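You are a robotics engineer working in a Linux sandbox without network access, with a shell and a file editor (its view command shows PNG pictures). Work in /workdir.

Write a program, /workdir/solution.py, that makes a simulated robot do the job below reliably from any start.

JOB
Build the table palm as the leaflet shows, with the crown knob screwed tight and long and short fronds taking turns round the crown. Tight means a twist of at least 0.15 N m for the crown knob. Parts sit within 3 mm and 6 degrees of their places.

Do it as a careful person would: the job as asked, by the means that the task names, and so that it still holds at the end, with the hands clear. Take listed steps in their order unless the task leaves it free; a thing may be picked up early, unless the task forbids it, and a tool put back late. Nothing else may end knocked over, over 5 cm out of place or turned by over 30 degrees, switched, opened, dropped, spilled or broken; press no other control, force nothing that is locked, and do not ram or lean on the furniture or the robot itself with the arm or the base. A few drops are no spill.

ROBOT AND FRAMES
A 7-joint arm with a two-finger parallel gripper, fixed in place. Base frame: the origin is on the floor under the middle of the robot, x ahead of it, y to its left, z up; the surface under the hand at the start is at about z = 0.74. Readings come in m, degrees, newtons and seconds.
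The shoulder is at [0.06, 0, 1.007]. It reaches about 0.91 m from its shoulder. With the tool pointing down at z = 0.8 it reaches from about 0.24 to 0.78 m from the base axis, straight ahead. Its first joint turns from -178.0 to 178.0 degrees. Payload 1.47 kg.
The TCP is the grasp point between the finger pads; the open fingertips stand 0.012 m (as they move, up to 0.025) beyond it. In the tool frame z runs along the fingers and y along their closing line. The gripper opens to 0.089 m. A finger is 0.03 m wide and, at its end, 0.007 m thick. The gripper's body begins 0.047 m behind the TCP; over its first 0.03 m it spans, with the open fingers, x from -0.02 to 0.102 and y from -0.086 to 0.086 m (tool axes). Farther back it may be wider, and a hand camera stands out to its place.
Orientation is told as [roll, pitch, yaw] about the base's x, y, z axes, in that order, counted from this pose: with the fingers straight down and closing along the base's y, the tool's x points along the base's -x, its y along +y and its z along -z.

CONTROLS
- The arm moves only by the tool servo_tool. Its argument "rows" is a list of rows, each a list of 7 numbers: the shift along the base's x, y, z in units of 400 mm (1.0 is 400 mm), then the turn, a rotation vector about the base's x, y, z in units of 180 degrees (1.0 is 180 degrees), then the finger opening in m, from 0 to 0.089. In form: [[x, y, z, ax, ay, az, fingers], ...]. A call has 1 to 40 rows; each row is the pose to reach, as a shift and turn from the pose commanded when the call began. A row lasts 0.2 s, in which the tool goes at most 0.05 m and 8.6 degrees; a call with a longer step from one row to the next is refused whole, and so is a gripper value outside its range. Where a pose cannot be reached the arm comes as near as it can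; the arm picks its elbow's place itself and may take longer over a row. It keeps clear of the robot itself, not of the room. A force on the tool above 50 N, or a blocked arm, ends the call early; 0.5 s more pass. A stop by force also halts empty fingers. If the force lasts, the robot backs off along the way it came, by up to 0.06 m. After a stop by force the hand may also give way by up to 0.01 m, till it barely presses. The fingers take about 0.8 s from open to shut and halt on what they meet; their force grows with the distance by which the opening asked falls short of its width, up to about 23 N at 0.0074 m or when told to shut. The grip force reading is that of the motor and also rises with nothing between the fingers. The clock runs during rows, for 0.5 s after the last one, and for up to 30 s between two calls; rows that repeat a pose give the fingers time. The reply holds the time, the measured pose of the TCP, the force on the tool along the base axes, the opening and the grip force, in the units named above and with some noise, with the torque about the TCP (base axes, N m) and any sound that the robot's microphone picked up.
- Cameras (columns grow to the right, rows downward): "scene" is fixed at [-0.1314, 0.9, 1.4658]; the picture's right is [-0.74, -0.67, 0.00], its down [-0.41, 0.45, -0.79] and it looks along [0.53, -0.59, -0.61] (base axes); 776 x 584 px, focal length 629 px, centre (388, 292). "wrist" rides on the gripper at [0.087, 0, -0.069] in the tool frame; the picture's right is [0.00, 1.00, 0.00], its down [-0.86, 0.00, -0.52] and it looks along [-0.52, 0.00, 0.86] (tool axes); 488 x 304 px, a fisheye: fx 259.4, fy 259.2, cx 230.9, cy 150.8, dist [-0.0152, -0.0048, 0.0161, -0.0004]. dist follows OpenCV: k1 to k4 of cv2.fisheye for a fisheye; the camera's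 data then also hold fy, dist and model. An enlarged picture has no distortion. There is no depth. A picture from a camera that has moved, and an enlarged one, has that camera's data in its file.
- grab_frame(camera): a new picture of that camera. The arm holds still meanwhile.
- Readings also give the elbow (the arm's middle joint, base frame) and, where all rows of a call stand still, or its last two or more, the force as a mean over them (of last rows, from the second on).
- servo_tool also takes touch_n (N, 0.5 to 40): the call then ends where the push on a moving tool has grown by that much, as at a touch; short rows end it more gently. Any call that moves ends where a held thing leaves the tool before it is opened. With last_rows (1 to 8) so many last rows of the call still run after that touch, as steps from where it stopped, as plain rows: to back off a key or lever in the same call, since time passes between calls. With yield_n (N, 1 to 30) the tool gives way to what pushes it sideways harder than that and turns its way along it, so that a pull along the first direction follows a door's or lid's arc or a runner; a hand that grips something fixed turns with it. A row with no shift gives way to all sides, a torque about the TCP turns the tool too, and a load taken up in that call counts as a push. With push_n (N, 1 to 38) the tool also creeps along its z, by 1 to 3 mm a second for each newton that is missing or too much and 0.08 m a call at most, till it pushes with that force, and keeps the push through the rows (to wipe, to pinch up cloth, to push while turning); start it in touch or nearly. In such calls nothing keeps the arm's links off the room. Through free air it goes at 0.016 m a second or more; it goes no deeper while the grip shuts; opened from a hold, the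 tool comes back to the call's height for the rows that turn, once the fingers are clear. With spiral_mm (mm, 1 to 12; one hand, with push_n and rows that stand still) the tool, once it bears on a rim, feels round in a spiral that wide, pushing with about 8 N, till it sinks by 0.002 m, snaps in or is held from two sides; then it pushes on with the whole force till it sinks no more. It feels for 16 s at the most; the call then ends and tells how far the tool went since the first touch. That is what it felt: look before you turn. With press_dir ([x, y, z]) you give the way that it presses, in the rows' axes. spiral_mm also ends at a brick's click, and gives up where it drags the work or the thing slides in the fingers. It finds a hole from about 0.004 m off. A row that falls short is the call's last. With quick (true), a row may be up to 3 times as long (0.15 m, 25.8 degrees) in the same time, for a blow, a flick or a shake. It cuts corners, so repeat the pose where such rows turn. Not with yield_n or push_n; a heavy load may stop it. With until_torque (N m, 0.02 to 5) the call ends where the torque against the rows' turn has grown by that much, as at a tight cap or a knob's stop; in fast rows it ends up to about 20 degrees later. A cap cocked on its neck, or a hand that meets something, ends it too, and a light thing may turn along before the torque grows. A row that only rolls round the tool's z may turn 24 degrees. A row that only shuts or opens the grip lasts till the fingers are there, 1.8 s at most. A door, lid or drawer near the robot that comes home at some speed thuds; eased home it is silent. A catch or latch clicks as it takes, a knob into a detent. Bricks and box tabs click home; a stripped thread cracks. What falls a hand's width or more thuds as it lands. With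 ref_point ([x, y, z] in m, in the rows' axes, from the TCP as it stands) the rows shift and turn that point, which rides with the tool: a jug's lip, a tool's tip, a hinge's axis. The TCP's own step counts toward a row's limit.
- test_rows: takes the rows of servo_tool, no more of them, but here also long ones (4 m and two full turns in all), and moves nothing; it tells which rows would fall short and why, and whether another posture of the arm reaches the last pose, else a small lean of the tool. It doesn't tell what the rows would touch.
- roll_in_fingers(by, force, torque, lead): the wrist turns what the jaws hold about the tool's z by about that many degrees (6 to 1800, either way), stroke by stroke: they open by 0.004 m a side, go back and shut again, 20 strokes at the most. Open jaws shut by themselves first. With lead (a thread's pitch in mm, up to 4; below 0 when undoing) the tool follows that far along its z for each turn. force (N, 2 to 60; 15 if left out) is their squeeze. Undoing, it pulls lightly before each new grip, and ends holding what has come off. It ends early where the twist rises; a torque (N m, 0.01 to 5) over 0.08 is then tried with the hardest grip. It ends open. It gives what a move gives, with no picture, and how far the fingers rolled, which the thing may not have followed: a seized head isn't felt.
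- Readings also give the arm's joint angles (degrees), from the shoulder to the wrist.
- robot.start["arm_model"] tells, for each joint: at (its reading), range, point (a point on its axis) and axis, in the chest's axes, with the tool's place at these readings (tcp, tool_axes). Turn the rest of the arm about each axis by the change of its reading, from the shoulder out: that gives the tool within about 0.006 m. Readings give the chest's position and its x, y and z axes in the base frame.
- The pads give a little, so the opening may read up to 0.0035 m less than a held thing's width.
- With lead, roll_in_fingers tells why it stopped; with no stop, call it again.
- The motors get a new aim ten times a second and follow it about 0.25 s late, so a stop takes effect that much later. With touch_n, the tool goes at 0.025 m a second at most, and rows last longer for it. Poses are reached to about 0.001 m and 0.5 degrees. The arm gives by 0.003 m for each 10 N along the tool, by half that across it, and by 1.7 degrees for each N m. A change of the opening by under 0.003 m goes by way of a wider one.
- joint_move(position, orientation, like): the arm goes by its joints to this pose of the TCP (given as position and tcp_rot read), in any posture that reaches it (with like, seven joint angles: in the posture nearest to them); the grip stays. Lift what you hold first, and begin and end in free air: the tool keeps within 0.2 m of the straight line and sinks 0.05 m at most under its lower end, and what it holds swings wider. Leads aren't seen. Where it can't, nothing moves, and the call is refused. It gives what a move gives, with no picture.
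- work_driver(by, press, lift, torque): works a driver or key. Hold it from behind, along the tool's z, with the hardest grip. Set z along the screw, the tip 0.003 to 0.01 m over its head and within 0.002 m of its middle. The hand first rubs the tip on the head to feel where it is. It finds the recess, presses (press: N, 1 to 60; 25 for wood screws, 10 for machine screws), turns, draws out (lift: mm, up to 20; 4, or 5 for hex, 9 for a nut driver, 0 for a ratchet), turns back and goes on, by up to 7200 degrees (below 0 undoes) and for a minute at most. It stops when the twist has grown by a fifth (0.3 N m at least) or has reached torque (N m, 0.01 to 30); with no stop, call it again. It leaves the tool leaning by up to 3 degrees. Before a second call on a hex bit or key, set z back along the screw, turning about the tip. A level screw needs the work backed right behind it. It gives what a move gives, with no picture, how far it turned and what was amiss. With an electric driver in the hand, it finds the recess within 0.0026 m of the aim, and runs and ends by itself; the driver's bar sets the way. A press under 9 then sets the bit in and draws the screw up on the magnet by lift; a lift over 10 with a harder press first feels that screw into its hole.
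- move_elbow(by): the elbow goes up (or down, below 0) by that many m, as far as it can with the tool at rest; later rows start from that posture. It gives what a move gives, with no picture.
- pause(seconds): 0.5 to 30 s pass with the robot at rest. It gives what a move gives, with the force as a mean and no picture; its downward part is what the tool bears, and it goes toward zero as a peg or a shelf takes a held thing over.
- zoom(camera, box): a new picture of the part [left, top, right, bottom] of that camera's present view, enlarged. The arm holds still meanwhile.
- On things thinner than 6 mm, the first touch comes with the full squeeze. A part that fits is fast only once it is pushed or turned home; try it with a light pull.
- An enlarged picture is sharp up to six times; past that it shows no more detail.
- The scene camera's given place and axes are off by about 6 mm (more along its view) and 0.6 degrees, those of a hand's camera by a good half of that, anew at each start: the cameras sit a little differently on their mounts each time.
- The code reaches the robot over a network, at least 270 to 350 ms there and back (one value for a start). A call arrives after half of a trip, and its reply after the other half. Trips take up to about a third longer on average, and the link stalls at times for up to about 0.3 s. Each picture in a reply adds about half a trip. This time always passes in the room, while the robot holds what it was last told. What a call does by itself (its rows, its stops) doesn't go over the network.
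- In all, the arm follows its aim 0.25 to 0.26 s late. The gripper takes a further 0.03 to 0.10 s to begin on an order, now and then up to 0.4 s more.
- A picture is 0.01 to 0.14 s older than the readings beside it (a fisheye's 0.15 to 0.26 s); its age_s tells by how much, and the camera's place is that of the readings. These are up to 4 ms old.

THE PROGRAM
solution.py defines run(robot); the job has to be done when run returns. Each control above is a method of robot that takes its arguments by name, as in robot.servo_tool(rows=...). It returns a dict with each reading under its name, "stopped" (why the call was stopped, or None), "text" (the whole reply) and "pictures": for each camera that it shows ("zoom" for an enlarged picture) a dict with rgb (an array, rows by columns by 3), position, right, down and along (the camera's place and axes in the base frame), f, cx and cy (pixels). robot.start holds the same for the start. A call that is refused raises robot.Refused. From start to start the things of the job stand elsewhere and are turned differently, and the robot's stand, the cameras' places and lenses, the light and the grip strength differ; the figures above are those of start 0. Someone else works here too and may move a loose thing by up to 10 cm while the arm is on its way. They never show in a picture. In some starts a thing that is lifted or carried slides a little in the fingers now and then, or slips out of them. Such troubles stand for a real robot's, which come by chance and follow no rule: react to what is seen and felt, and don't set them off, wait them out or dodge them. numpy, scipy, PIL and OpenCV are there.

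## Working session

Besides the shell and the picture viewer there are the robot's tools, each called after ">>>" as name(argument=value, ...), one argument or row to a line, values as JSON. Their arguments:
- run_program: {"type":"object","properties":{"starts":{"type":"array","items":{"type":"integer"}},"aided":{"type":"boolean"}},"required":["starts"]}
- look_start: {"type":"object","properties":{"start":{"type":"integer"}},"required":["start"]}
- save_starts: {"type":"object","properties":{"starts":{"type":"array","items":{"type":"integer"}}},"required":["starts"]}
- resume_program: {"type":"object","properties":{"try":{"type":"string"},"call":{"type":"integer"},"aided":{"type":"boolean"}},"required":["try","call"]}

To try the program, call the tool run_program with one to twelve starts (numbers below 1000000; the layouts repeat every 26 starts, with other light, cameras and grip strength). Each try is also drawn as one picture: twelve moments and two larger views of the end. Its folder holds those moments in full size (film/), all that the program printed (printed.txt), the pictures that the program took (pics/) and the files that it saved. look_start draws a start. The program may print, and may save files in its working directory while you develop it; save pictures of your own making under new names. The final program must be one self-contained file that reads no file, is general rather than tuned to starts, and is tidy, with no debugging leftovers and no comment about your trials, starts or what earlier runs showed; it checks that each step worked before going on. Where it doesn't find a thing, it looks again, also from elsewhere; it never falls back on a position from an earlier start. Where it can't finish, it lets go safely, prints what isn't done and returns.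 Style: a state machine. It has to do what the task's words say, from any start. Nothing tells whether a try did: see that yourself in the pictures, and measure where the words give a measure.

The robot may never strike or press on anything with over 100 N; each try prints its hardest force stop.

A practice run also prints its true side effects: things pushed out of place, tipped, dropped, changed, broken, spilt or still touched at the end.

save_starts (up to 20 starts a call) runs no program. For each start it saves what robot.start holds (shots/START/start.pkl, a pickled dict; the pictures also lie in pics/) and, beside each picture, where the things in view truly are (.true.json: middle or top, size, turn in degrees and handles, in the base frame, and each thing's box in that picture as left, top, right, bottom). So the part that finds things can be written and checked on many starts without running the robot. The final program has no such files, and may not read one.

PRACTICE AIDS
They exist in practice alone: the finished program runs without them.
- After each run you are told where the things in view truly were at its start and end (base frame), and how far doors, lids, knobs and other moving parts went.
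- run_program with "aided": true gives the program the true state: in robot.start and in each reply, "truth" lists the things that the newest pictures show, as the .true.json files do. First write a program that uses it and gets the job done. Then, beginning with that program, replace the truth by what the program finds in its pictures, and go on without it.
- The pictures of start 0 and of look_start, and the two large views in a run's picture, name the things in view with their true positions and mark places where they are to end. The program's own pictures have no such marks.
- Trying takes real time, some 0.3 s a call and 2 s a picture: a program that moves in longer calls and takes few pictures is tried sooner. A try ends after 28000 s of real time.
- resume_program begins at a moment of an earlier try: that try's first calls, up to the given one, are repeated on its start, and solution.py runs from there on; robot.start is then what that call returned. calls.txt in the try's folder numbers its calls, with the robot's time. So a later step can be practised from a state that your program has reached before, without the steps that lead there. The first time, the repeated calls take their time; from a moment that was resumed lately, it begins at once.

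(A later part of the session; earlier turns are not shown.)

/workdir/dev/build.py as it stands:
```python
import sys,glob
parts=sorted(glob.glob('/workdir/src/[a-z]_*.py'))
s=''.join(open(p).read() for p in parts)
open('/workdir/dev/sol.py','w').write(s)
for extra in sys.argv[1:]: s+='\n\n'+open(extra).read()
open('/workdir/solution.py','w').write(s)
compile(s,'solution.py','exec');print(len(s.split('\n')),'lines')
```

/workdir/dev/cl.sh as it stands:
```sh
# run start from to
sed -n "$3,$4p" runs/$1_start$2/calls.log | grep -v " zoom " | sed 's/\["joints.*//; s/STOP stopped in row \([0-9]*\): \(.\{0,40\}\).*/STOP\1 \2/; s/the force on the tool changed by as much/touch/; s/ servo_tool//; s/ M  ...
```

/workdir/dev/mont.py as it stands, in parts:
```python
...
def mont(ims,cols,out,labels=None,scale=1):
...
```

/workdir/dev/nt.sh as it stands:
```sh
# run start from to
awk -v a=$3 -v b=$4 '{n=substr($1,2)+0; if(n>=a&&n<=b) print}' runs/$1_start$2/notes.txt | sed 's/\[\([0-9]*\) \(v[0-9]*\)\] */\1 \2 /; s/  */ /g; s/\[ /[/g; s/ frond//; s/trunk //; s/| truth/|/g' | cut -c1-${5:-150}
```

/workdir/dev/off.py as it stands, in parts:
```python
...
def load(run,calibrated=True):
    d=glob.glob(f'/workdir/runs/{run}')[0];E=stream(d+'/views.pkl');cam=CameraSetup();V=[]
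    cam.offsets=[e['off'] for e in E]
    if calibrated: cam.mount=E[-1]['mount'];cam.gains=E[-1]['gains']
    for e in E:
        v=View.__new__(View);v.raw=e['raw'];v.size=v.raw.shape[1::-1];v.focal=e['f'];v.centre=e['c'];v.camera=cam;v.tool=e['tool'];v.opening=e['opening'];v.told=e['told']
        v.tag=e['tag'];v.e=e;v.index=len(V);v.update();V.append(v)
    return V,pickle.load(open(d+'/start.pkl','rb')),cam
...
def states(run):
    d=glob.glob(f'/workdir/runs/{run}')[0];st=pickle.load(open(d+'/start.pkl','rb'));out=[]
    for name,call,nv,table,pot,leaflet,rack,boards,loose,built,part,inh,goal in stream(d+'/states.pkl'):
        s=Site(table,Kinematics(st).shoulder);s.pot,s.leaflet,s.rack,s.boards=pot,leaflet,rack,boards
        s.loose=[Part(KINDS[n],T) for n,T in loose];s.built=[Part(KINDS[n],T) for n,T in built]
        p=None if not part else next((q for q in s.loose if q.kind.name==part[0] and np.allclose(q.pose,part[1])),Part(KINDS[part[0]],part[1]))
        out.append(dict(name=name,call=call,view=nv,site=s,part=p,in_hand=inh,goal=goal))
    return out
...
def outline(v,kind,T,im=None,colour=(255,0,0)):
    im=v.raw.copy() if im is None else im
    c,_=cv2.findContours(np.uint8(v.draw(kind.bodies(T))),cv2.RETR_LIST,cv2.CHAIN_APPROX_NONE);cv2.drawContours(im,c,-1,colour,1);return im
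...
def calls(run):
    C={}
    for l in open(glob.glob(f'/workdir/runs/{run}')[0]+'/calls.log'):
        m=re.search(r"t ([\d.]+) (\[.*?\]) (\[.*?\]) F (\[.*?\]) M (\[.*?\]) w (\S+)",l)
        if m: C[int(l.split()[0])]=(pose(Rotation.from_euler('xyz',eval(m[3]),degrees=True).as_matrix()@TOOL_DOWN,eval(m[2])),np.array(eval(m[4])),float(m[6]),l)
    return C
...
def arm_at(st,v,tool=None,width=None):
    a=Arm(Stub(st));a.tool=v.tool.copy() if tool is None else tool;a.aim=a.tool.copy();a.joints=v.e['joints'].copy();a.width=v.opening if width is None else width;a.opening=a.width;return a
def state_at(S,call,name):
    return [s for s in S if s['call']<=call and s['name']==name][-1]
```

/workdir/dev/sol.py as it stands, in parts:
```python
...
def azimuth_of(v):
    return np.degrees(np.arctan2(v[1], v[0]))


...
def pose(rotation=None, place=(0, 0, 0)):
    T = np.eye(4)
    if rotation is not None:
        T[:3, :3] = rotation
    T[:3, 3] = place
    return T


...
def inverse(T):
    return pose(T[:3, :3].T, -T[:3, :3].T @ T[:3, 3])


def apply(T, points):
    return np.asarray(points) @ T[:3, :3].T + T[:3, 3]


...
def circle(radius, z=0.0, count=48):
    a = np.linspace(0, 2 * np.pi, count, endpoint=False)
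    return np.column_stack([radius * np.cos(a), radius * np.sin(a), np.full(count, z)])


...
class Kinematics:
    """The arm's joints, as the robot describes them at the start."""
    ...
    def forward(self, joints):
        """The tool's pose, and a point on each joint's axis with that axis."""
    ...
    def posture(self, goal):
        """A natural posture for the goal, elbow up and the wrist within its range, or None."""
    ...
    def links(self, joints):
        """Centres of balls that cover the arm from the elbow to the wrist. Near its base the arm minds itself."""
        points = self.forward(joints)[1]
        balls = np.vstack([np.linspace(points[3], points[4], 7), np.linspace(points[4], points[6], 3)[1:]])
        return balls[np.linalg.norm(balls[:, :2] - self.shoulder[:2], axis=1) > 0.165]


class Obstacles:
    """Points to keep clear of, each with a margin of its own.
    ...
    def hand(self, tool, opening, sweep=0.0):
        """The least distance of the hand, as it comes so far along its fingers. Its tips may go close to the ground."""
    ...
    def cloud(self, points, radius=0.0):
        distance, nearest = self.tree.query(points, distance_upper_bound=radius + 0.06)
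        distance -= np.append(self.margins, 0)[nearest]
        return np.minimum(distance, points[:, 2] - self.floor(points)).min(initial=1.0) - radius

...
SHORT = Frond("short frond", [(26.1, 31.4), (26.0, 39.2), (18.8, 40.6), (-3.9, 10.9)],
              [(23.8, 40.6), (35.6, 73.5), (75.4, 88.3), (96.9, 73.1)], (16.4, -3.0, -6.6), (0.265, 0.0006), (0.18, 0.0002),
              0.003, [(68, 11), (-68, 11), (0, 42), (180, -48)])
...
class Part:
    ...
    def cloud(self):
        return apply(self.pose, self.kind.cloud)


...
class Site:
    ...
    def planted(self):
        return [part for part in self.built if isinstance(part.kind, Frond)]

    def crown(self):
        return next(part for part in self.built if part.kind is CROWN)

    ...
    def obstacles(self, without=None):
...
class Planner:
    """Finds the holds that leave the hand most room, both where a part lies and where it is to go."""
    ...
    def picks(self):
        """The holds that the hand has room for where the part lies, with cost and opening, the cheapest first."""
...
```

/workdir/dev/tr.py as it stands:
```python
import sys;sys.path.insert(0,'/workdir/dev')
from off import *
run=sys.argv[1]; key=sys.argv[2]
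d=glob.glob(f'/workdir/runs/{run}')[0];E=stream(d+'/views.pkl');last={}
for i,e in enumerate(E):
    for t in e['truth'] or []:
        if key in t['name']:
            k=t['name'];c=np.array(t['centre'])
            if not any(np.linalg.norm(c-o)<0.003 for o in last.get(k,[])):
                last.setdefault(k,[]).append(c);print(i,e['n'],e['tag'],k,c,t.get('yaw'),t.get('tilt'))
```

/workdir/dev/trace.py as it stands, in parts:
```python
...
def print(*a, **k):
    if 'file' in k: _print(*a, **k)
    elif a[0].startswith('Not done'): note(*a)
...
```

```bash
cd /workdir && export OMP_NUM_THREADS=1 && python dev/build.py >/dev/null && cat > dev/w2.py <<'EOF'
import sys;sys.path.insert(0,'/workdir/dev')
from off import *
V,st,cam=load('020_start114');S=states('020_start114')
e=state_at(S,697,'park');p=state_at(S,686,'pick')
g=lambda v:(255*(v.raw/255)**.7).astype(np.uint8)
mont([outline(V[138],SHORT,p['part'].pose,g(V[138])),outline(V[141],SHORT,p['part'].pose,g(V[141])),outline(V[142],SHORT,V[142].tool@e['in_hand'],g(V[142]))],3,'/workdir/pics/m.png')
print(inverse(e['in_hand'])); print(p['part'].pose)
print(apply(e['in_hand'],SHORT.pieces[0])*1000)
EOF
python dev/w2.py; cat dev/mont.py; bash dev/cl.sh 020 114 686 697
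```

```text
[[ 0.5043 -0.8145 -0.2868  0.0187]
 [-0.4976 -0.0027 -0.8674  0.0191]
 [ 0.7058  0.5801 -0.4066  0.0303]
 [ 0.      0.      0.      1.    ]]
[[ 0.5419 -0.3212  0.7767  0.2355]
 [ 0.7536  0.5947 -0.2798  0.052 ]
 [-0.372   0.737   0.5643  0.7414]
 [ 0.      0.      0.      1.    ]]
[[-25.0586   0.9229  32.3484]
 [-21.0241  -5.5932  30.0541]
 [ 12.282   -5.3775  10.9484]
 [ 17.7365  -0.771    7.8055]
 [ 15.0935   5.9057   9.3011]
 [-17.3153   7.165   27.8876]
 [-21.5756   0.9415  38.4204]
 [-17.5411  -5.5746  36.1261]
 [ 15.7649  -5.3589  17.0204]
 [ 21.2195  -0.7524  13.8774]
 [ 18.5765   5.9243  15.373 ]
 [-13.8323   7.1835  33.9596]]
import sys,numpy as np
from PIL import Image, ImageDraw
def mont(ims,cols,out,labels=None,scale=1):
    ims=[Image.fromarray(i) if isinstance(i,np.ndarray) else (Image.open(i) if isinstance(i,str) else i) for i in ims]
    if scale!=1: ims=[i.resize((int(i.width*scale),int(i.height*scale)),Image.LANCZOS) for i in ims]
    w=max(i.width for i in ims);h=max(i.height for i in ims);rows=-(-len(ims)//cols)
    M=Image.new('RGB',(w*cols,h*rows));d=ImageDraw.Draw(M)
    for k,i in enumerate(ims):
        M.paste(i,((k%cols)*w,(k//cols)*h))
        if labels: d.text(((k%cols)*w+3,(k//cols)*h+3),str(labels[k]),fill=(255,255,0))
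    M.save(out)
if __name__=='__main__':
    fs=sys.argv[4:]; mont(fs,int(sys.argv[2]),sys.argv[1],[f.split('/')[-1][:-4] for f in fs],float(sys.argv[3]))
687 pick {1} t 1488.2 [0.2764,0.058,0.8078] [-0.9,-15.9,-166.9] F [-0.5,0.5,-0.1] w 0.0279 0.0  
688 pick {8,t4} t 1490.7 [0.265,0.0559,0.7711] [-0.9,-15.8,-166.9] F [-0.1,0.4,-0.3] w 0.0279 0.0  
689 pick {2} t 1492.0 [0.2648,0.056,0.7711] [-1.2,-15.9,-167.1] F [0.0,-0.1,0.1] w 0.0279 0.1  
690 pick {2} t 1493.2 [0.2647,0.0562,0.7699] [-1.2,-15.9,-167.1] F [-0.4,0.3,0.0] w 0.0279 0.0  
691 pick {2} t 1494.9 [0.2647,0.0562,0.77] [-1.2,-15.9,-167.1] F [-0.03,-0.03,-0.01] w 0.0149 28.0  
692 lift {1} t 1496.3 [0.2655,0.0564,0.7739] [-1.2,-15.9,-167.1] F [0.1,0.5,0.1] w 0.0149 27.4  
693 lift {5} t 1498.2 [0.2649,0.0566,0.7974] [-0.9,-16.3,-167.2] F [0.1,0.2,0.2] w 0.0149 28.3  
694 lift {1} t 1499.2 [0.265,0.0572,0.8226] [-0.9,-16.3,-167.2] F [1.4,-0.2,-0.1] w 0.0149 28.2  
695 park {37} t 1508.5 [0.3014,-0.1077,0.8466] [55.2,44.7,-44.2] F [0.2,-0.3,0.3] w 0.0149 27.7  
696 park {1} t 1509.5 [0.3015,-0.1078,0.8465] [55.3,44.7,-44.2] F [-0.02,-0.03,-0.16] w 0.0149 27.7  
```

View /workdir/pics/m.png

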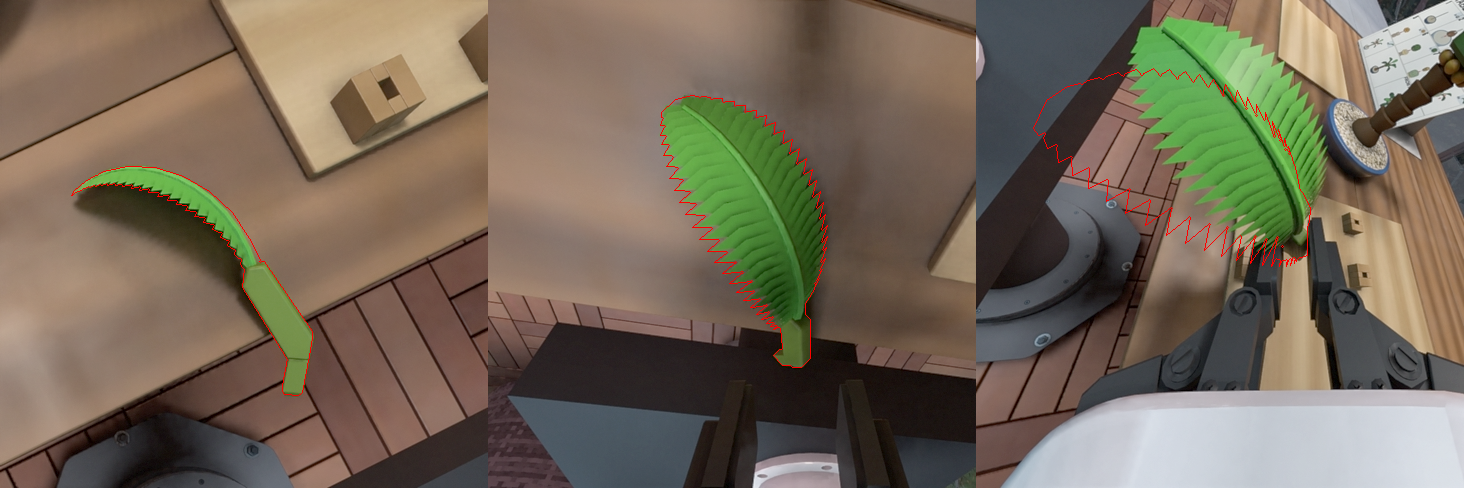

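```bash
cd /workdir && export OMP_NUM_THREADS=1 && cat > dev/w2.py <<'EOF'
import sys;sys.path.insert(0,'/workdir/dev')
from off import *
V,st,cam=load('020_start111');S=states('020_start111');C=calls('020_start111')
e=state_at(S,1033,'check_frond');p=state_at(S,993,'plant');site=p['site']
g=lambda v:(255*(v.raw/255)**.7).astype(np.uint8)
mont([outline(V[161],SHORT,state_at(S,985,'lift')['part'].pose,g(V[161])),outline(V[163],SHORT,V[163].tool@p['in_hand'],g(V[163])),g(V[164])],3,'/workdir/pics/m.png')
for c in (998,1005,1013,1027,1030):
    T=C[c][0];print(c,[(q.kind.name,round(1000*Obstacles([(q.cloud,0.)],lambda p:-1.,None).hand(T,0.008),1), round(1000*Obstacles([(q.cloud,0.)],lambda p:-1.,None).cloud(apply(T@p['in_hand'],SHORT.cloud)),1)) for q in site.built[6:]])
for t in V[163].e['truth']: print(t['name'],t['centre'],t['yaw'],t['tilt'])
print(site.crown().pose[:3,3],azimuth_of(site.crown().pose[:3,0]))
EOF
python dev/w2.py; bash dev/cl.sh 020 111 994 1033; python dev/tr.py 020_start111 pot | head
```

```text
998 [('crown', 30.0, np.float64(4.8)), ('crown knob', np.float64(14.2), np.float64(4.5)), ('long frond', 30.0, np.float64(29.3)), ('long frond', 30.0, np.float64(30.3)), ('long frond', np.float64(15.6), np.float64(6.6)), ('long frond', np.float64(16.4), np.float64(9.2)), ('short frond', 30.0, np.float64(34.6)), ('short frond', np.float64(21.5), np.float64(21.6))]
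1005 [('crown', np.float64(25.9), np.float64(0.5)), ('crown knob', np.float64(11.1), np.float64(3.6)), ('long frond', 30.0, np.float64(28.3)), ('long frond', 30.0, np.float64(29.0)), ('long frond', np.float64(12.1), np.float64(6.6)), ('long frond', np.float64(12.6), np.float64(8.3)), ('short frond', np.float64(25.7), np.float64(33.4)), ('short frond', np.float64(17.8), np.float64(20.1))]
1013 [('crown', np.float64(25.7), np.float64(0.8)), ('crown knob', np.float64(11.3), np.float64(3.6)), ('long frond', 30.0, np.float64(28.5)), ('long frond', 30.0, np.float64(29.0)), ('long frond', np.float64(12.1), np.float64(6.9)), ('long frond', np.float64(12.3), np.float64(8.0)), ('short frond', np.float64(26.0), np.float64(33.5)), ('short frond', np.float64(17.4), np.float64(20.0))]
1027 [('crown', np.float64(22.6), np.float64(1.4)), ('crown knob', np.float64(11.1), np.float64(5.5)), ('long frond', 30.0, np.float64(29.9)), ('long frond', 30.0, np.float64(30.6)), ('long frond', np.float64(10.4), np.float64(7.0)), ('long frond', np.float64(11.2), np.float64(8.5)), ('short frond', np.float64(24.1), np.float64(34.9)), ('short frond', np.float64(15.0), np.float64(21.1))]
1030 [('crown', np.float64(22.3), np.float64(1.5)), ('crown knob', np.float64(10.9), np.float64(5.8)), ('long frond', 30.0, np.float64(29.8)), ('long frond', 30.0, np.float64(30.8)), ('long frond', np.float64(9.9), np.float64(6.5)), ('long frond', np.float64(11.5), np.float64(8.8)), ('short frond', np.float64(23.8), np.float64(35.0)), ('short frond', np.float64(15.2), np.float64(21.5))]
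weighted palm pot [0.323, 0.09, 0.851] 107.0 0
trunk foot [0.324, 0.089, 0.791] -151.0 0
trunk section [0.324, 0.09, 0.817] -151.0 0
trunk section [0.323, 0.09, 0.898] -117.0 0
trunk section [0.323, 0.089, 0.844] -129.0 0
trunk section [0.323, 0.089, 0.871] -82.0 0
coconut ring [0.323, 0.09, 0.92] 149.0 0
slotted crown [0.323, 0.09, 0.939] -130.0 0
long frond [0.405, 0.097, 0.96] 5.0 3
short frond [0.278, 0.037, 0.979] -130.0 3
long frond [0.33, 0.008, 0.96] -85.0 3
short frond [0.376, 0.045, 0.979] -40.0 3
long frond [0.241, 0.082, 0.96] -175.0 3
short frond [0.459, -0.072, 0.794] 0.0 3
long frond [0.315, 0.172, 0.96] 95.0 3
short frond [0.268, 0.129, 1.086] 142.0 3
[0.323  0.0881 0.9291] -172.6550975875087
994 plant {2} t 2009.8 [0.3024,0.1011,1.0194] [0.7,29.8,-37.2] F [0.0,1.0,1.3] w 0.0078 28.3  
995 plant {2} t 2011.2 [0.3041,0.1029,1.0176] [0.4,30.3,-37.9] F [-2.9,1.7,0.6] w 0.0078 28.1  
996 plant {2} t 2012.5 [0.3042,0.103,1.0175] [0.4,30.3,-37.8] F [-3.02,1.4,-0.13] w 0.0078 27.3  
997 plant {10,t3} t 2014.1 [0.3048,0.104,1.0108] [0.6,30.0,-37.8] F [-1.0,0.3,-0.3] w 0.0078 27.3 STOP4 touch
998 plant {8,t3} t 2015.4 [0.3047,0.1036,1.0109] [0.6,30.1,-37.8] F [-2.2,2.2,-0.3] w 0.0078 28.3 STOP2 touch
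999 plant pause {'seconds': 0.8} t 2017.1 [0.3049,0.1035,1.0107] [0.6,30.3,-37.8] F [-2.97,2.12,0.01] w 0.0078 27.7  ['hardest press of base,trunk or arm so far: 49 N','stops so far: 1']
1000 plant {1} t 2018.2 [0.3062,0.1034,1.017] [0.6,30.3,-37.8] F [-2.6,2.9,-1.9] w 0.0078 27.7  
1001 plant {1} t 2019.3 [0.3054,0.1015,1.0187] [0.7,30.0,-37.2] F [-2.1,2.6,0.9] w 0.0078 28.1  
1002 plant {2} t 2020.7 [0.305,0.1018,1.0185] [0.6,29.9,-37.2] F [-2.49,2.8,-0.34] w 0.0078 27.7  
1003 plant {2} t 2021.9 [0.3049,0.1017,1.0185] [0.6,29.9,-37.2] F [-2.52,2.88,-0.07] w 0.0078 27.6  
1004 plant {10,t3} t 2024.0 [0.3051,0.1024,1.0061] [0.7,30.2,-37.2] F [-3.0,2.5,0.8] w 0.0078 27.9 STOP5 touch
1005 plant {7,t3} t 2025.3 [0.3051,0.1028,1.006] [0.3,30.1,-37.4] F [-4.3,2.9,0.5] w 0.0078 28.1 STOP2 touch
1006 plant pause {'seconds': 0.8} t 2027.0 [0.3047,0.1029,1.0059] [0.5,29.7,-37.3] F [-3.23,2.36,-0.14] w 0.0078 28.2  ['hardest press of base,trunk or arm so far: 49 N','stops so far: 1']
1007 plant {2} t 2028.3 [0.3048,0.1033,1.017] [0.3,29.7,-37.4] F [-2.7,1.8,-1.6] w 0.0078 27.9  
1008 plant {1} t 2029.5 [0.3041,0.1032,1.0175] [0.5,29.8,-37.3] F [-0.1,1.9,-0.2] w 0.0078 27.7  
1009 plant {2} t 2030.8 [0.3041,0.1027,1.0179] [0.2,30.1,-37.7] F [-2.2,0.2,0.1] w 0.0078 27.8  
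1010 plant {2} t 2032.1 [0.3042,0.1029,1.0179] [0.3,30.1,-37.7] F [-2.0,1.3,0.2] w 0.0078 28.3  
1011 plant {10,t3} t 2033.8 [0.3042,0.1025,1.0109] [0.3,29.9,-37.6] F [-1.3,0.7,0.1] w 0.0078 27.8 STOP4 touch
1012 plant {8,t3} t 2035.4 [0.3047,0.1028,1.0058] [0.4,29.9,-37.6] F [-0.7,0.0,0.7] w 0.0078 27.4 STOP3 touch
1013 plant {7,t3} t 2036.8 [0.3047,0.1028,1.0058] [0.3,29.9,-37.6] F [0.0,-0.2,-0.2] w 0.0078 28.2 STOP2 touch
1014 plant pause {'seconds': 0.8} t 2038.5 [0.3047,0.1028,1.0058] [0.3,29.9,-37.6] F [0.09,-0.13,0.36] w 0.0078 27.8  ['hardest press of base,trunk or arm so far: 49 N','stops so far: 1']
1015 plant {2} t 2039.8 [0.3025,0.1036,1.0174] [0.3,29.8,-37.6] F [0.1,0.7,0.1] w 0.0078 28.7  
1016 plant {1} t 2040.8 [0.3038,0.1026,1.0182] [0.7,30.2,-37.4] F [0.2,0.2,-0.3] w 0.0078 27.5  
1017 plant {2} t 2042.1 [0.3037,0.1027,1.0182] [0.7,30.2,-37.4] F [0.0,0.0,-0.4] w 0.0078 27.6  
1018 plant {2} t 2043.4 [0.3046,0.103,1.019] [0.7,30.3,-37.4] F [-0.8,0.3,-0.1] w 0.0078 28.0  
1019 plant {10,t3} t 2045.4 [0.3039,0.1033,1.0059] [0.3,29.9,-37.6] F [-0.1,0.2,0.7] w 0.0078 27.9 STOP6 touch
1020 plant {7,t3} t 2046.7 [0.304,0.1033,1.0059] [0.3,29.9,-37.6] F [-0.9,0.4,0.7] w 0.0078 27.9 STOP2 touch
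1021 plant pause {'seconds': 0.8} t 2048.5 [0.305,0.1031,1.006] [0.3,29.9,-37.6] F [-0.04,0.05,0.22] w 0.0078 28.5  ['hardest press of base,trunk or arm so far: 49 N','stops so far: 1']
1022 plant {2} t 2049.8 [0.3051,0.1039,1.0181] [0.2,30.1,-37.7] F [-0.9,0.6,-0.1] w 0.0078 27.9  
1023 plant {1} t 2050.9 [0.3022,0.1042,1.0176] [0.7,29.8,-37.5] F [-1.3,-0.3,0.0] w 0.0078 27.8  
1024 plant {2} t 2052.2 [0.3027,0.1034,1.0179] [0.7,29.8,-37.4] F [0.7,-0.1,0.3] w 0.0078 28.0  
1025 plant {2} t 2053.5 [0.3028,0.1033,1.0188] [0.7,29.8,-37.4] F [0.6,-0.1,-0.5] w 0.0078 27.4  
1026 plant {10,t3} t 2055.7 [0.3035,0.1039,1.0028] [0.7,29.8,-37.4] F [-0.6,0.1,1.1] w 0.0078 28.0 STOP6 touch
1027 plant {6,t3} t 2057.1 [0.3034,0.1038,1.0028] [0.7,29.8,-37.5] F [0.2,0.2,-0.2] w 0.0078 27.7 STOP2 touch
1028 plant {6,t10} t 2058.6 [0.3036,0.1042,1.0028] [0.6,29.8,-37.5] F [-0.9,0.7,1.0] w 0.0078 27.5 STOP3 touch
1029 plant {2} t 2059.9 [0.3035,0.1042,1.0028] [0.7,29.8,-37.4] F [0.08,-0.03,0.32] w 0.0078 7.0  
1030 plant {6,t5.0} t 2061.3 [0.3036,0.1042,1.0025] [0.7,29.8,-37.5] F [0.1,-0.6,0.1] w 0.0078 7.2 STOP2 touch
1031 plant {2} t 2062.8 [0.3035,0.1043,1.0026] [0.7,29.8,-37.5] F [-0.24,0.13,-0.19] w 0.0158 0.1  
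1032 plant {2} t 2064.2 [0.3103,0.097,1.02] [0.7,29.7,-37.5] F [-0.4,0.2,0.7] w 0.0158 0.0  
1033 plant {1} t 2065.3 [0.3258,0.0861,1.0517] [0.7,29.8,-37.5] F [0.6,-0.1,0.2] w 0.0158 0.1  
0 4 survey weighted palm pot [0.324 0.089 0.851] 109.0 0
```

View /workdir/pics/m.png

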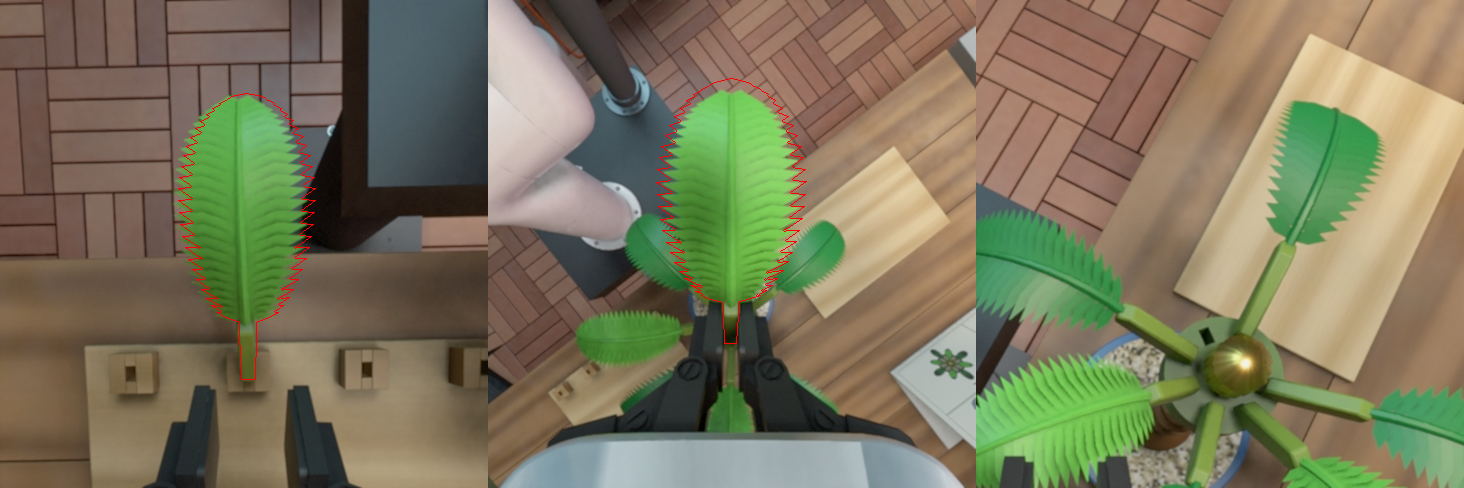

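```bash
cd /workdir && for f in runs/020_start*/notes.txt; do echo -n "${f:14:3}: "; awk '/>> (plant|park)/{printf " %s%s:", ($4=="park"?"K":"P"), substr($1,2)} />> (thread|screw|set_down|turn_over)/{skip=1} />> (plant|park)/{skip=0} / press /{ if(!skip){ s=$0; sub(/.*off \[/,"",s); sub(/\].*/,"",s); n=split(s,a," "); printf "%s%.0f", ($4==3?",":"/"), a[n]} } /!!/{printf "!"}' $f; echo; done | sed 's/:,/:/g' | cut -c1-900; grep -h '!!' runs/020_start*/notes.txt | sed 's/.*!! //' | sort | uniq -c | sort -rn
```

```text
104:  P357:7/6 P401:23,8/7 P447:8/7 P511:24,8/7 P555:7/6 K607:7/6 P638:24,14/6 K701:7/6 P731:8/7 K803:8/7 P833:23,8/7
106: !! P555:8/7 P592:22,8/6 P642:23,7/6 P715:25,19/7 P762:24,26,25,26,26,26,26,25,25,25,26,25,25,26,26,25,26,25! K888:8/7 P961:8/6 P1000:8/7 P1039:8/7 K1084:! K1157:7/6 P1190:24,24,24,24,24,24,24,24,24,24,9/7
107: ! P411:24,23,8/7 P464:9/8 P504:9/8 P546:24,9/8 P594:9/8 P635:8/7 P674:8/7 K724:8/7 P753:8/7
108: ! P398:8/6 P435:8/7 P476:8/7 P515:22,7/6 P561:8/7 P600:9/8 K642:7/6 P672:8/7! K765:8/7 P795:40,39,40,39,39,40,40,39,40,39,40,41,40,41,41,40,40,40! K918:6/5 P999:39,39,39,38,40,40,38,38,38,38,39,39,40,40,39,39,39,38! K1126:6/5 P1199:39,40,38,40,39,40,39,40,39,40,39,40,38,39,38,40,40,40! K1322:7/6 P1401:40,39,39,39,39,38,39,39,38,38,38,38,39,39,39,39,39,39! K1534:7/6
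109:  P354:9/8 P396:8/7 P433:25,9/8 P484:8/7 P524:23,8/7 P571:9/8 P611:24,23,20/7 P668:23,9/8
110: ! P411:8/7 P452:8/7 P491:9/8 P554:24,8/7 P599:8/7 P638:8/7! K721:23,23,23,23,23,23,23,23,23,23,23,23,23,23,23,23,23,21!!!!!!!!!
111: !! P562:7/6 P608:25,13/7 P663:8/7 P705:25,9/8 P758:24,24,24,22,9/6 K840:6/5 P871:26,26,24,10/8 K948:6/5 P986:30,25,24,25,22/20/20!!!!!!!!
113: !! P541:7/6 P586:9/8! P718:8/6 P790:9/8 P834:9/8 P878:9/8 P916:8/7 K974:!! P1147:! P1178:7/6
114: ! P374:9/8 P411:25,9/8 P454:9/8 P519:9/8 P558:20,8/8! P611:8/7 P648:9/8 K694:23,22,22,22,21,10/9!!!!!!!!
115: ! P484:25,23,23,8/7 P544:9/8 P590:8/7 P632:24,25,26,25,9/8 P701:23,25,8/7 P761:24,23,9/7 K824:24,7/6 P867:8/7 K914:8/7 P948:23,22,7/6
     14 choose Lost no short frond is in sight and in reach
      7 recover Trouble there is no place for the short frond
      5 plant Lost the short frond does not go in
      4 thread Lost the part has slipped out of the fingers
      2 set_down Trouble there is no way to where the short frond is to go
      2 screw Lost the part has slipped out of the fingers
      2 pick Lost the trunk section has been moved
      2 park Lost the part has slipped out of the fingers
      1 turn_over Lost the part has slipped out of the fingers
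      1 plant Trouble there is no way to where the short frond is to go
      1 pick Lost the trunk foot has been moved
      1 pick Lost the fingers have no proper hold of the trunk section
      1 pick Lost the fingers have no proper hold of the coconut ring
      1 park Lost the short frond does not go in
      1 measure_crown Lost the crown's slots are not in sight
      1 inspect Trouble servo_tool was refused: row 1 steps farther than a row can; nothing moved
      1 inspect Lost the short frond is not where it was
      1 inspect Lost the long frond is not where it was
      1 check_frond Lost the short frond is not seen in its place
```

```bash
cd /workdir && export OMP_NUM_THREADS=1 && cat > dev/w3.py <<'EOF'
import sys;sys.path.insert(0,'/workdir/dev')
from off import *
V,st,cam=load('020_start111');S=states('020_start111');C=calls('020_start111')
e=state_at(S,1098,'inspect');site=e['site'];part=site.loose[0];arm=arm_at(st,V[e['view']-1])
print(part.pose[:3,3],site.pot[:3,3],[round(azimuth_of(p.pose[:3,0])) for p in site.planted()])
P=Planner(arm,site,part);print(len(P.picks))
for cost,op,h in P.picks[:400:20]:
    tool=part.pose@h.grasp;j=arm.joints_model.posture(tool)
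    print(round(cost,1),op,tool[:3,2].round(2),tool[:3,0].round(2),None if j is None else (j.round(),round(P.obstacles.cloud(arm.joints_model.links(j),Obstacles.LINK_RADIUS),3)))
for n in ('to_plant','to_park','to_move'):
    t=time.time();p=getattr(P,n)();print(n,p and p.cost,time.time()-t)
EOF
python dev/w3.py; bash dev/nt.sh 020 111 640 880 150 | grep -v "press\|crownfit\|inhand\|planted\|weight\|width\|lift\|choose" | head -50
```

```text
[ 0.4099 -0.0716  0.7667] [0.3225 0.0892 0.7791] [5, -85, 95, -175, -40, -130, 140]
52
3.1 0.024 [-0.06 -0.   -1.  ] [ 1.    0.01 -0.06] (array([-11.,   1.,   0., 148.,  -1.,  35., -11.]), np.float64(-0.017))
8.4 0.024 [ 0.72  0.01 -0.69] [0.69 0.01 0.72] (array([ 18.,  32., -46., 173., -34., -71.,  14.]), np.float64(0.003))
14.9 0.024 [ 0.83  0.01 -0.55] [0.55 0.01 0.83] None
to_plant None 0.09281325340270996
to_park None 1.7791862487792969
to_move None 1.5715537071228027
643 v115 >> inspect long t 1371.9
649 v117 refit q0.94 moved 0.3 [269.5 -267.5 768. ] yaw-0 tilt4.0 | d[-0.1 -0.7 1.1] yaw0 tilt3
649 v117 >> pick long t 1383.5
649 v117 plan plant cost 6.7 tilt 4/0 tip [12. 0. 6.] x [1. 0. 0.] goal [320.5 108.1 951.1] yaw97 tilt0.0
654 v118 refit q0.94 moved 0.4 [269.8 -267.7 767.8] yaw-0 tilt3.9 | d[0.2 -0.9 1. ] yaw0 tilt3
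663 v118 >> plant long t 1408.0
678 v120 >> check_frond long t 1431.6
688 v122 >> inspect long t 1444.2
694 v124 refit q0.95 moved 0.3 [534.7 -350.4 760.2] yaw146 tilt10.2 | d[-1.4 0.5 0.7] yaw145 tilt9
694 v124 >> pick long t 1455.8
694 v124 plan plant cost 5.4 tilt 0/10 tip [16. 0. 9.] x [-1. 0. -0.2] goal [303. 85.5 951.1] yaw-174 tilt0.0
697 v125 refit q0.95 moved 0.3 [534.8 -350.2 760. ] yaw146 tilt10.0 | d[-1.4 0.6 0.7] yaw145 tilt9
705 v125 >> plant long t 1476.2
728 v127 >> check_frond long t 1511.0
736 v129 >> inspect short t 1521.6
744 v131 refit q0.95 moved 1.1 [268.8 -137.3 767.3] yaw1 tilt3.6 | d[-0.5 0.3 1.2] yaw0 tilt3
744 v131 >> pick short t 1537.0
744 v131 plan plant cost 34.2 tilt 6/10 tip [9. 0. 16.] x [1. 0. 0.2] goal [339. 75.2 951.1] yaw-39 tilt0.0
749 v132 refit q0.95 moved 0.5 [269.1 -137.1 766.9] yaw0 tilt3.9 | d[-0. 0.2 0.6] yaw0 tilt3
758 v132 >> plant short t 1568.5
801 v134 >> check_frond short t 1632.7
807 v136 >> inspect short t 1642.8
813 v138 refit q0.96 moved 1.2 [409. -71.8 767.5] yaw1 tilt3.8 | d[-0.2 1. 1.3] yaw0 tilt3
813 v138 >> inspect short t 1653.0
821 v140 refit q0.92 moved 2.5 [503.3 115.7 748.9] yaw-17 tilt66.2 | d[-0.1 -1.4 -1.4] yaw-16 tilt67
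821 v140 >> inspect_holder short t 1670.0
829 v142 holder [-0.4 0.4 0. ]
829 v142 >> pick short t 1688.3
829 v142 plan park cost 26.9 tilt 34/66 tip [11. 2. 19.] x [0.5 -0.5 0.7] goal [268.8 -202.2 767.1] yaw-180 tilt0.0
832 v143 refit q0.91 moved 0.5 [503.2 116.1 749.2] yaw-16 tilt66.4 | d[0.2 -0.6 -0. ] yaw-16 tilt67
840 v143 >> park short t 1710.4
852 v144 >> inspect short t 1734.9
859 v146 refit q0.95 moved 1.0 [267.9 -202. 767.3] yaw179 tilt2.9 | d[-1.5 1.1 1.8] yaw180 tilt3
859 v146 >> pick short t 1753.8
859 v146 plan plant cost 18.4 tilt 37/40 tip [16. 0. 20.] x [-0.8 0. -0.6] goal [309.6 72.5 951.1] yaw-130 tilt0.0
862 v147 refit q0.95 moved 0.1 [268. -201.9 767.3] yaw179 tilt3.0 | d[-1.5 0.9 1.8] yaw180 tilt3
871 v147 >> plant short t 1779.2
874 v148 knobfit [1.7 -0.4 0. ] 0.94 0.6 
874 v148 pot None
```

```bash
cd /workdir && export OMP_NUM_THREADS=1 && cat > dev/w4.py <<'EOF'
import sys;sys.path.insert(0,'/workdir/dev')
from off import *
ims=[]
for run in ('020_start111','020_start104'):
    st=pickle.load(open(f'/workdir/runs/{run}/start.pkl','rb'));K=Kinematics(st);p=st['pictures']['scene']
    im=cv2.resize(p['rgb'],None,fx=2,fy=2,interpolation=cv2.INTER_CUBIC);R=np.array([p['right'],p['down'],p['along']])
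    j=np.array(st['joint angles']);pts=K.forward(j)[1];print(pts.round(3),K.forward(j)[0][:3,3])
    for b in np.vstack([np.linspace(pts[3], pts[4], 7), np.linspace(pts[4], pts[6], 3)[1:]]):
        c=R@(b-p['position']);uv=2*(p['f']*c[:2]/c[2]+[p['cx'],p['cy']])
        cv2.circle(im,tuple(int(x) for x in uv),int(2*p['f']*0.065/c[2]),(255,0,0),1);cv2.circle(im,tuple(int(x) for x in uv),2,(255,0,0),-1)
    ims.append(im[0:800,550:1450])
mont(ims,2,'/workdir/pics/m.png')
EOF
python dev/w4.py
```

```text
[[ 0.06   0.     1.007]
 [ 0.06   0.     1.007]
 [ 0.01  -0.097  1.279]
 [ 0.033 -0.054  1.298]
 [ 0.196  0.252  1.243]
 [ 0.196  0.252  1.243]
 [ 0.232  0.319  1.146]] [0.2318 0.3189 0.9958]
[[ 0.06  -0.     1.007]
 [ 0.06  -0.     1.007]
 [ 0.001 -0.073  1.285]
 [ 0.051 -0.063  1.298]
 [ 0.388  0.029  1.256]
 [ 0.388  0.029  1.256]
 [ 0.46   0.052  1.159]] [0.4596 0.0525 1.0091]
```

View /workdir/pics/m.png

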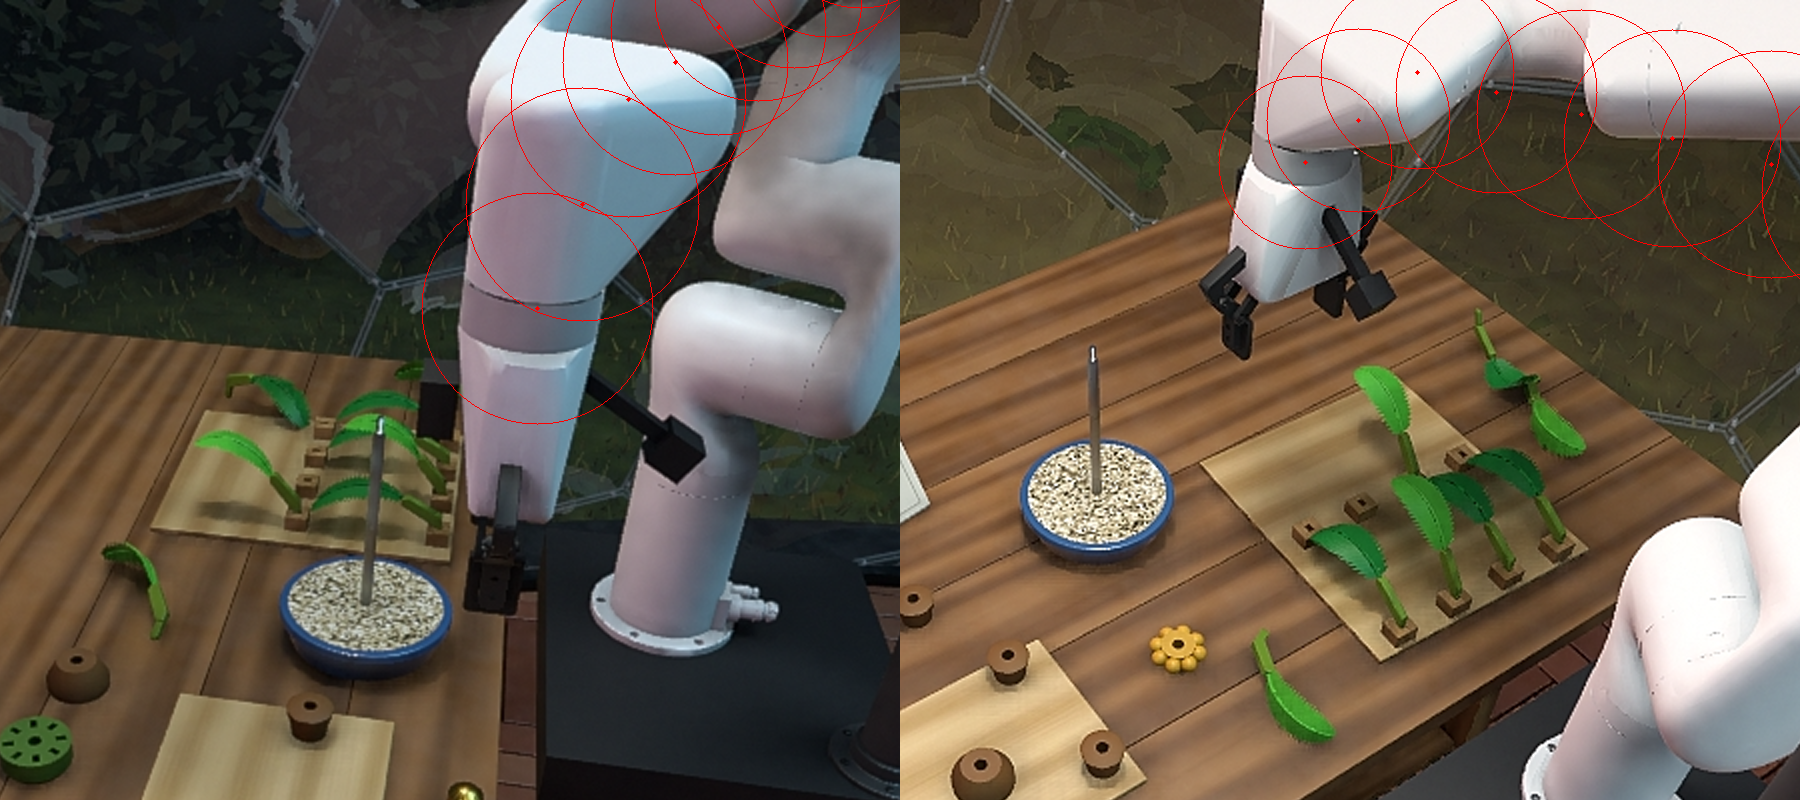

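```bash
cd /workdir && bash dev/nt.sh 020 106 736 800 160 | head -32; echo; bash dev/nt.sh 020 106 1160 1280 160 | head -40
```

```text
738 v136 >> check_frond long t 1540.3
744 v138 crownfit None
744 v138 planted q0.95 [-0.3 0.4 0. ] [0.4 0.1 -0.2] | d[0.8 -0.6 3.2] yaw151 tilt3
744 v138 >> choose long t 1549.3
744 v138 >> inspect short t 1549.3
750 v140 refit q0.95 moved 2.4 [429.4 -154.9 766. ] yaw-0 tilt3.1 | d[1.9 -1.1 0.4] yaw0 tilt3
750 v140 >> pick short t 1559.2
750 v140 plan plant cost 24.3 tilt 17/20 tip [12. 0. 16.] x [0.9 0. 0.3] goal [582.7 48.1 950.8] yaw-74 tilt0.0
753 v141 refit q0.96 moved 0.3 [429.2 -154.7 766.2] yaw0 tilt3.0 | d[1.6 -0.4 0.7] yaw0 tilt3
758 v141 width 0.0077
758 v141 >> lift short t 1581.7
761 v141 weight 0.19
762 v141 >> plant short t 1588.5
765 v142 crownfit (array([-0. , -0.7, 0. ]), np.float64(0.4), ' | d[-0.1 -0.1 0.8] yaw106 tilt0', 'my yaw', np.float64(-73.2))
768 v143 inhand prior | d[-0.6 0.3 4.9] yaw-74 tilt5 KEPT [0. 0. 0.] [0. 0. 0.] | d[-0.6 0.3 4.9] yaw-74 tilt5
772 v143 press 3 part at [584. 49.4 967.8] off [1.4 1.2 24. ] F [0.2 -0.3 1.7]
777 v143 press 3 part at [582.5 48.7 969.3] off [-0.2 0.6 25.5] F [0.8 0.1 0.9]
784 v143 press 3 part at [582.8 47.7 969.2] off [-0.2 0.5 25.4] F [0.3 0.7 0.4]
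791 v143 press 3 part at [580.7 48.2 969.3] off [-0.5 0.7 25.5] F [-0.1 -0.6 0.5]
798 v143 press 3 part at [584.9 47.1 969.6] off [0.7 -0.1 25.8] F [-0.3 -1. 0.1]

1161 v204 inhand prior | d[-0.5 0.3 -0.2] yaw-178 tilt2 KEPT [0. 0. 0.] [0. 0. 0.] | d[-0.5 0.3 -0.2] yaw-178 tilt2
1167 v204 press 3 part at [289.2 -220.2 766.8] off [0.5 0.1 6.9] F [0.1 0. 1.2]
1168 v204 press 5 part at [289.2 -220.2 766.8] off [0. 0. 5.9] F [0.4 -0.5 0.4]
1171 v204 >> inspect short t 2304.0
1178 v206 refit q0.94 moved 1.3 [287.6 -220. 766.1] yaw180 tilt3.3 | d[-1. 0.2 0.3] yaw-179 tilt3
1178 v206 >> pick short t 2322.1
1178 v206 plan plant cost 25.7 tilt 27/30 tip [16. 0. 16.] x [0.9 0. 0.5] goal [557.2 62.5 950.8] yaw-164 tilt0.0
1181 v207 refit q0.95 moved 0.3 [287.8 -220. 766.3] yaw-180 tilt3.2 | d[-0.7 -0.1 0.6] yaw-179 tilt3
1186 v207 width 0.0078
1186 v207 >> lift short t 2343.1
1189 v207 weight 0.06
1190 v207 >> plant short t 2349.6
1194 v208 crownfit None
1194 v208 knobfit [0.4 0.5 0. ] 0.84 0.68 
1194 v208 pot [0.2 0. 0. ]
1198 v209 inhand prior | d[-0.8 -0.1 4.2] yaw-164 tilt4 KEPT [0. 0. 0.] [0. 0. 0.] | d[-0.8 -0.1 4.2] yaw-164 tilt4
1204 v209 press 3 part at [558.1 62.9 967.8] off [0.8 0.4 23.9] F [0.3 -0.6 1.2]
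1210 v209 press 3 part at [556.8 62.1 967.8] off [0.3 -0.1 24. ] F [-0.4 0.5 0.7]
1215 v209 press 3 part at [556. 63.1 967.9] off [-0.3 -0.2 24. ] F [-0.2 0.9 1.1]
1220 v209 press 3 part at [557.8 61.4 968. ] off [-0.3 0.2 24.1] F [-0.5 0.1 -0.4]
1225 v209 press 3 part at [557.1 64.1 968.1] off [-0.4 -0.1 24.2] F [0.3 0.5 1.1]
1232 v209 press 3 part at [556.1 60.7 967.5] off [0.4 -0.5 23.6] F [0.2 -0.1 0.6]
1240 v209 press 3 part at [558.8 62.4 968. ] off [-0.3 -0.3 24.2] F [-3.2 -0.9 0.3]
1247 v209 press 3 part at [557.8 60. 968.2] off [-0.2 -0.3 24.3] F [0.8 1.5 0.5]
1254 v209 press 3 part at [558.4 64.9 968.1] off [-0.1 0.8 24.3] F [-2.6 -0.9 1.4]
1261 v209 press 3 part at [557. 63.8 968. ] off [0.6 -1. 24.1] F [0. -0.6 0.4]
1267 v209 press 3 part at [554.9 61.7 952.8] off [-0.1 -0.4 9. ] F [0.4 0. -1.6]
1269 v209 press 10 part at [554.9 61.7 951.4] off [0. 0. 6.6] F [1.3 0. 0.7]
1272 v209 >> check_frond short t 2487.0
1278 v211 crownfit None
1278 v211 planted q0.95 [0.9 0. -1.9] [-0.2 -0.9 -0.3] | d[1.2 0.4 2.8] yaw-164 tilt3
1278 v211 >> choose short t 2497.7
1278 v211 >> finish short t 2497.7
1279 v211 END 16 2502.0 cpu 495
```

```bash
cd /workdir && bash dev/nt.sh 020 107 195 215 170; echo;  bash dev/nt.sh 020 113 325 350 170; echo; bash dev/nt.sh 020 113 600 680 170; python dev/tr.py 020_start113 "long frond" | head -20
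```

```text
198 v45 refit q1.00 moved 0.4 [420.8 577.2 748.1] yaw0 tilt0.0 | d[-0.2 0.2 0.6] yaw-79 tilt0
198 v45 >> pick section t 369.3
198 v45 plan thread cost 2.0 tilt 0/0 tip [0. 0. 9.] x [0. 1. 0.] goal [635.9 201.6 962.1] yaw-90 tilt0.0
201 v46 refit q0.99 moved 0.2 [420.7 577.3 748.1] yaw0 tilt0.0 | d[-0.3 0.3 0.6] yaw-79 tilt0
208 v46 !! pick Lost the fingers have no proper hold of the section
208 v46 >> recover section t 393.1
208 v46 >> survey section t 393.1

334 v65 refit q0.95 moved 0.2 [474.2 390.2 748.2] yaw0 tilt0.0 | d[0.2 0.2 0.2] yaw82 tilt0
334 v65 >> pick coconut ring t 616.3
334 v65 plan thread cost 2.0 tilt 0/0 tip [0. 0. 2.] x [1. 0. 0.] goal [665.3 181.8 962.2] yaw0 tilt0.0
337 v66 refit q0.95 moved 0.0 [474.2 390.2 748.2] yaw0 tilt0.0 | d[0.2 0.2 0.2] yaw82 tilt0
344 v66 !! pick Lost the fingers have no proper hold of the coconut ring
344 v66 >> recover coconut ring t 641.4
344 v66 >> survey coconut ring t 641.4

602 v110 >> check_frond long t 1231.2
608 v112 crownfit (array([0.1, -0.4, 0. ]), np.float64(0.3), ' | d[0.2 -0.7 0.2] yaw-133 tilt0', 'my yaw', np.float64(-43.1))
608 v112 planted q0.96 [0.4 0.2 -0.1] [0.1 0.2 -0.1] | d[1.2 -0.7 2.6] yaw137 tilt3
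608 v112 >> choose long t 1241.9
608 v112 >> inspect long t 1241.9
614 v114 refit None
614 v114 !! inspect Lost the long is not where it was
614 v114 >> recover long t 1251.9
614 v114 >> survey long t 1251.9
658 v125 pot [-0.6 1.8 0. ]
658 v125 >> map_table long t 1308.2
658 v125 map [('longfr', 0.93), ('longfr', 0.94), ('shorfr', 0.92), ('shorfr', 0.94), ('shorfr', 0.94), ('shorfr', 0.94)] cpu 15
658 v125 >> measure_crown long t 1308.2
671 v128 crownfit (array([0. , 0.1, 0. ]), np.float64(-0.1), ' | d[0.2 -0.1 0.2] yaw-133 tilt0', 'my yaw', np.float64(-43.2))
671 v128 crown [665.2 181.9 928.2] yaw-43 tilt0.0 | d[0.2 -0.1 0.2] yaw-133 tilt0
671 v128 >> choose long t 1340.7
671 v128 >> inspect long t 1340.7
679 v130 refit q0.95 moved 1.1 [573.1 -237.9 763.7] yaw-129 tilt161.6 | d[-0.4 -0.5 -0. ] yaw-129 tilt162
679 v130 >> pick long t 1353.0
679 v130 plan turn_over cost 10.7 tilt 37/85 tip [20. 0. 16.] x [-0.9 0. 0.3] goal [491.8 403. 866.2] yaw0 tilt74.7
0 4 survey long frond [0.446 0.021 0.775] -4.0 3
0 4 survey long frond [ 0.437 -0.109  0.775] -4.0 3
0 4 survey long frond [ 0.562 -0.222  0.769] 151.0 2
0 4 survey long frond [ 0.356 -0.272  0.768] -49.0 160
101 544 plant long frond [0.668 0.071 0.999] -43.0 23
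102 547 plant long frond [0.718 0.13  0.999] -43.0 23
103 562 check_frond long frond [0.725 0.126 0.96 ] -43.0 3
108 589 plant long frond [0.552 0.177 1.035] 137.0 1
108 589 plant long frond [ 0.533 -0.284  0.768] -129.0 162
109 592 plant long frond [0.605 0.237 1.035] 137.0 1
110 605 check_frond long frond [0.605 0.238 0.96 ] 137.0 3
131 703 inspect long frond [0.482 0.403 0.765] 0.0 13
134 723 plant long frond [0.662 0.294 1.035] 47.0 1
135 726 plant long frond [0.72  0.238 1.035] 46.0 1
136 739 check_frond long frond [0.721 0.242 0.96 ] 47.0 3
141 774 inspect long frond [0.469 0.403 0.765] 0.0 13
144 793 plant long frond [0.549 0.177 1.033] -133.0 1
145 796 plant long frond [0.612 0.124 1.033] -133.0 1
146 809 check_frond long frond [0.609 0.122 0.96 ] -133.0 3
```

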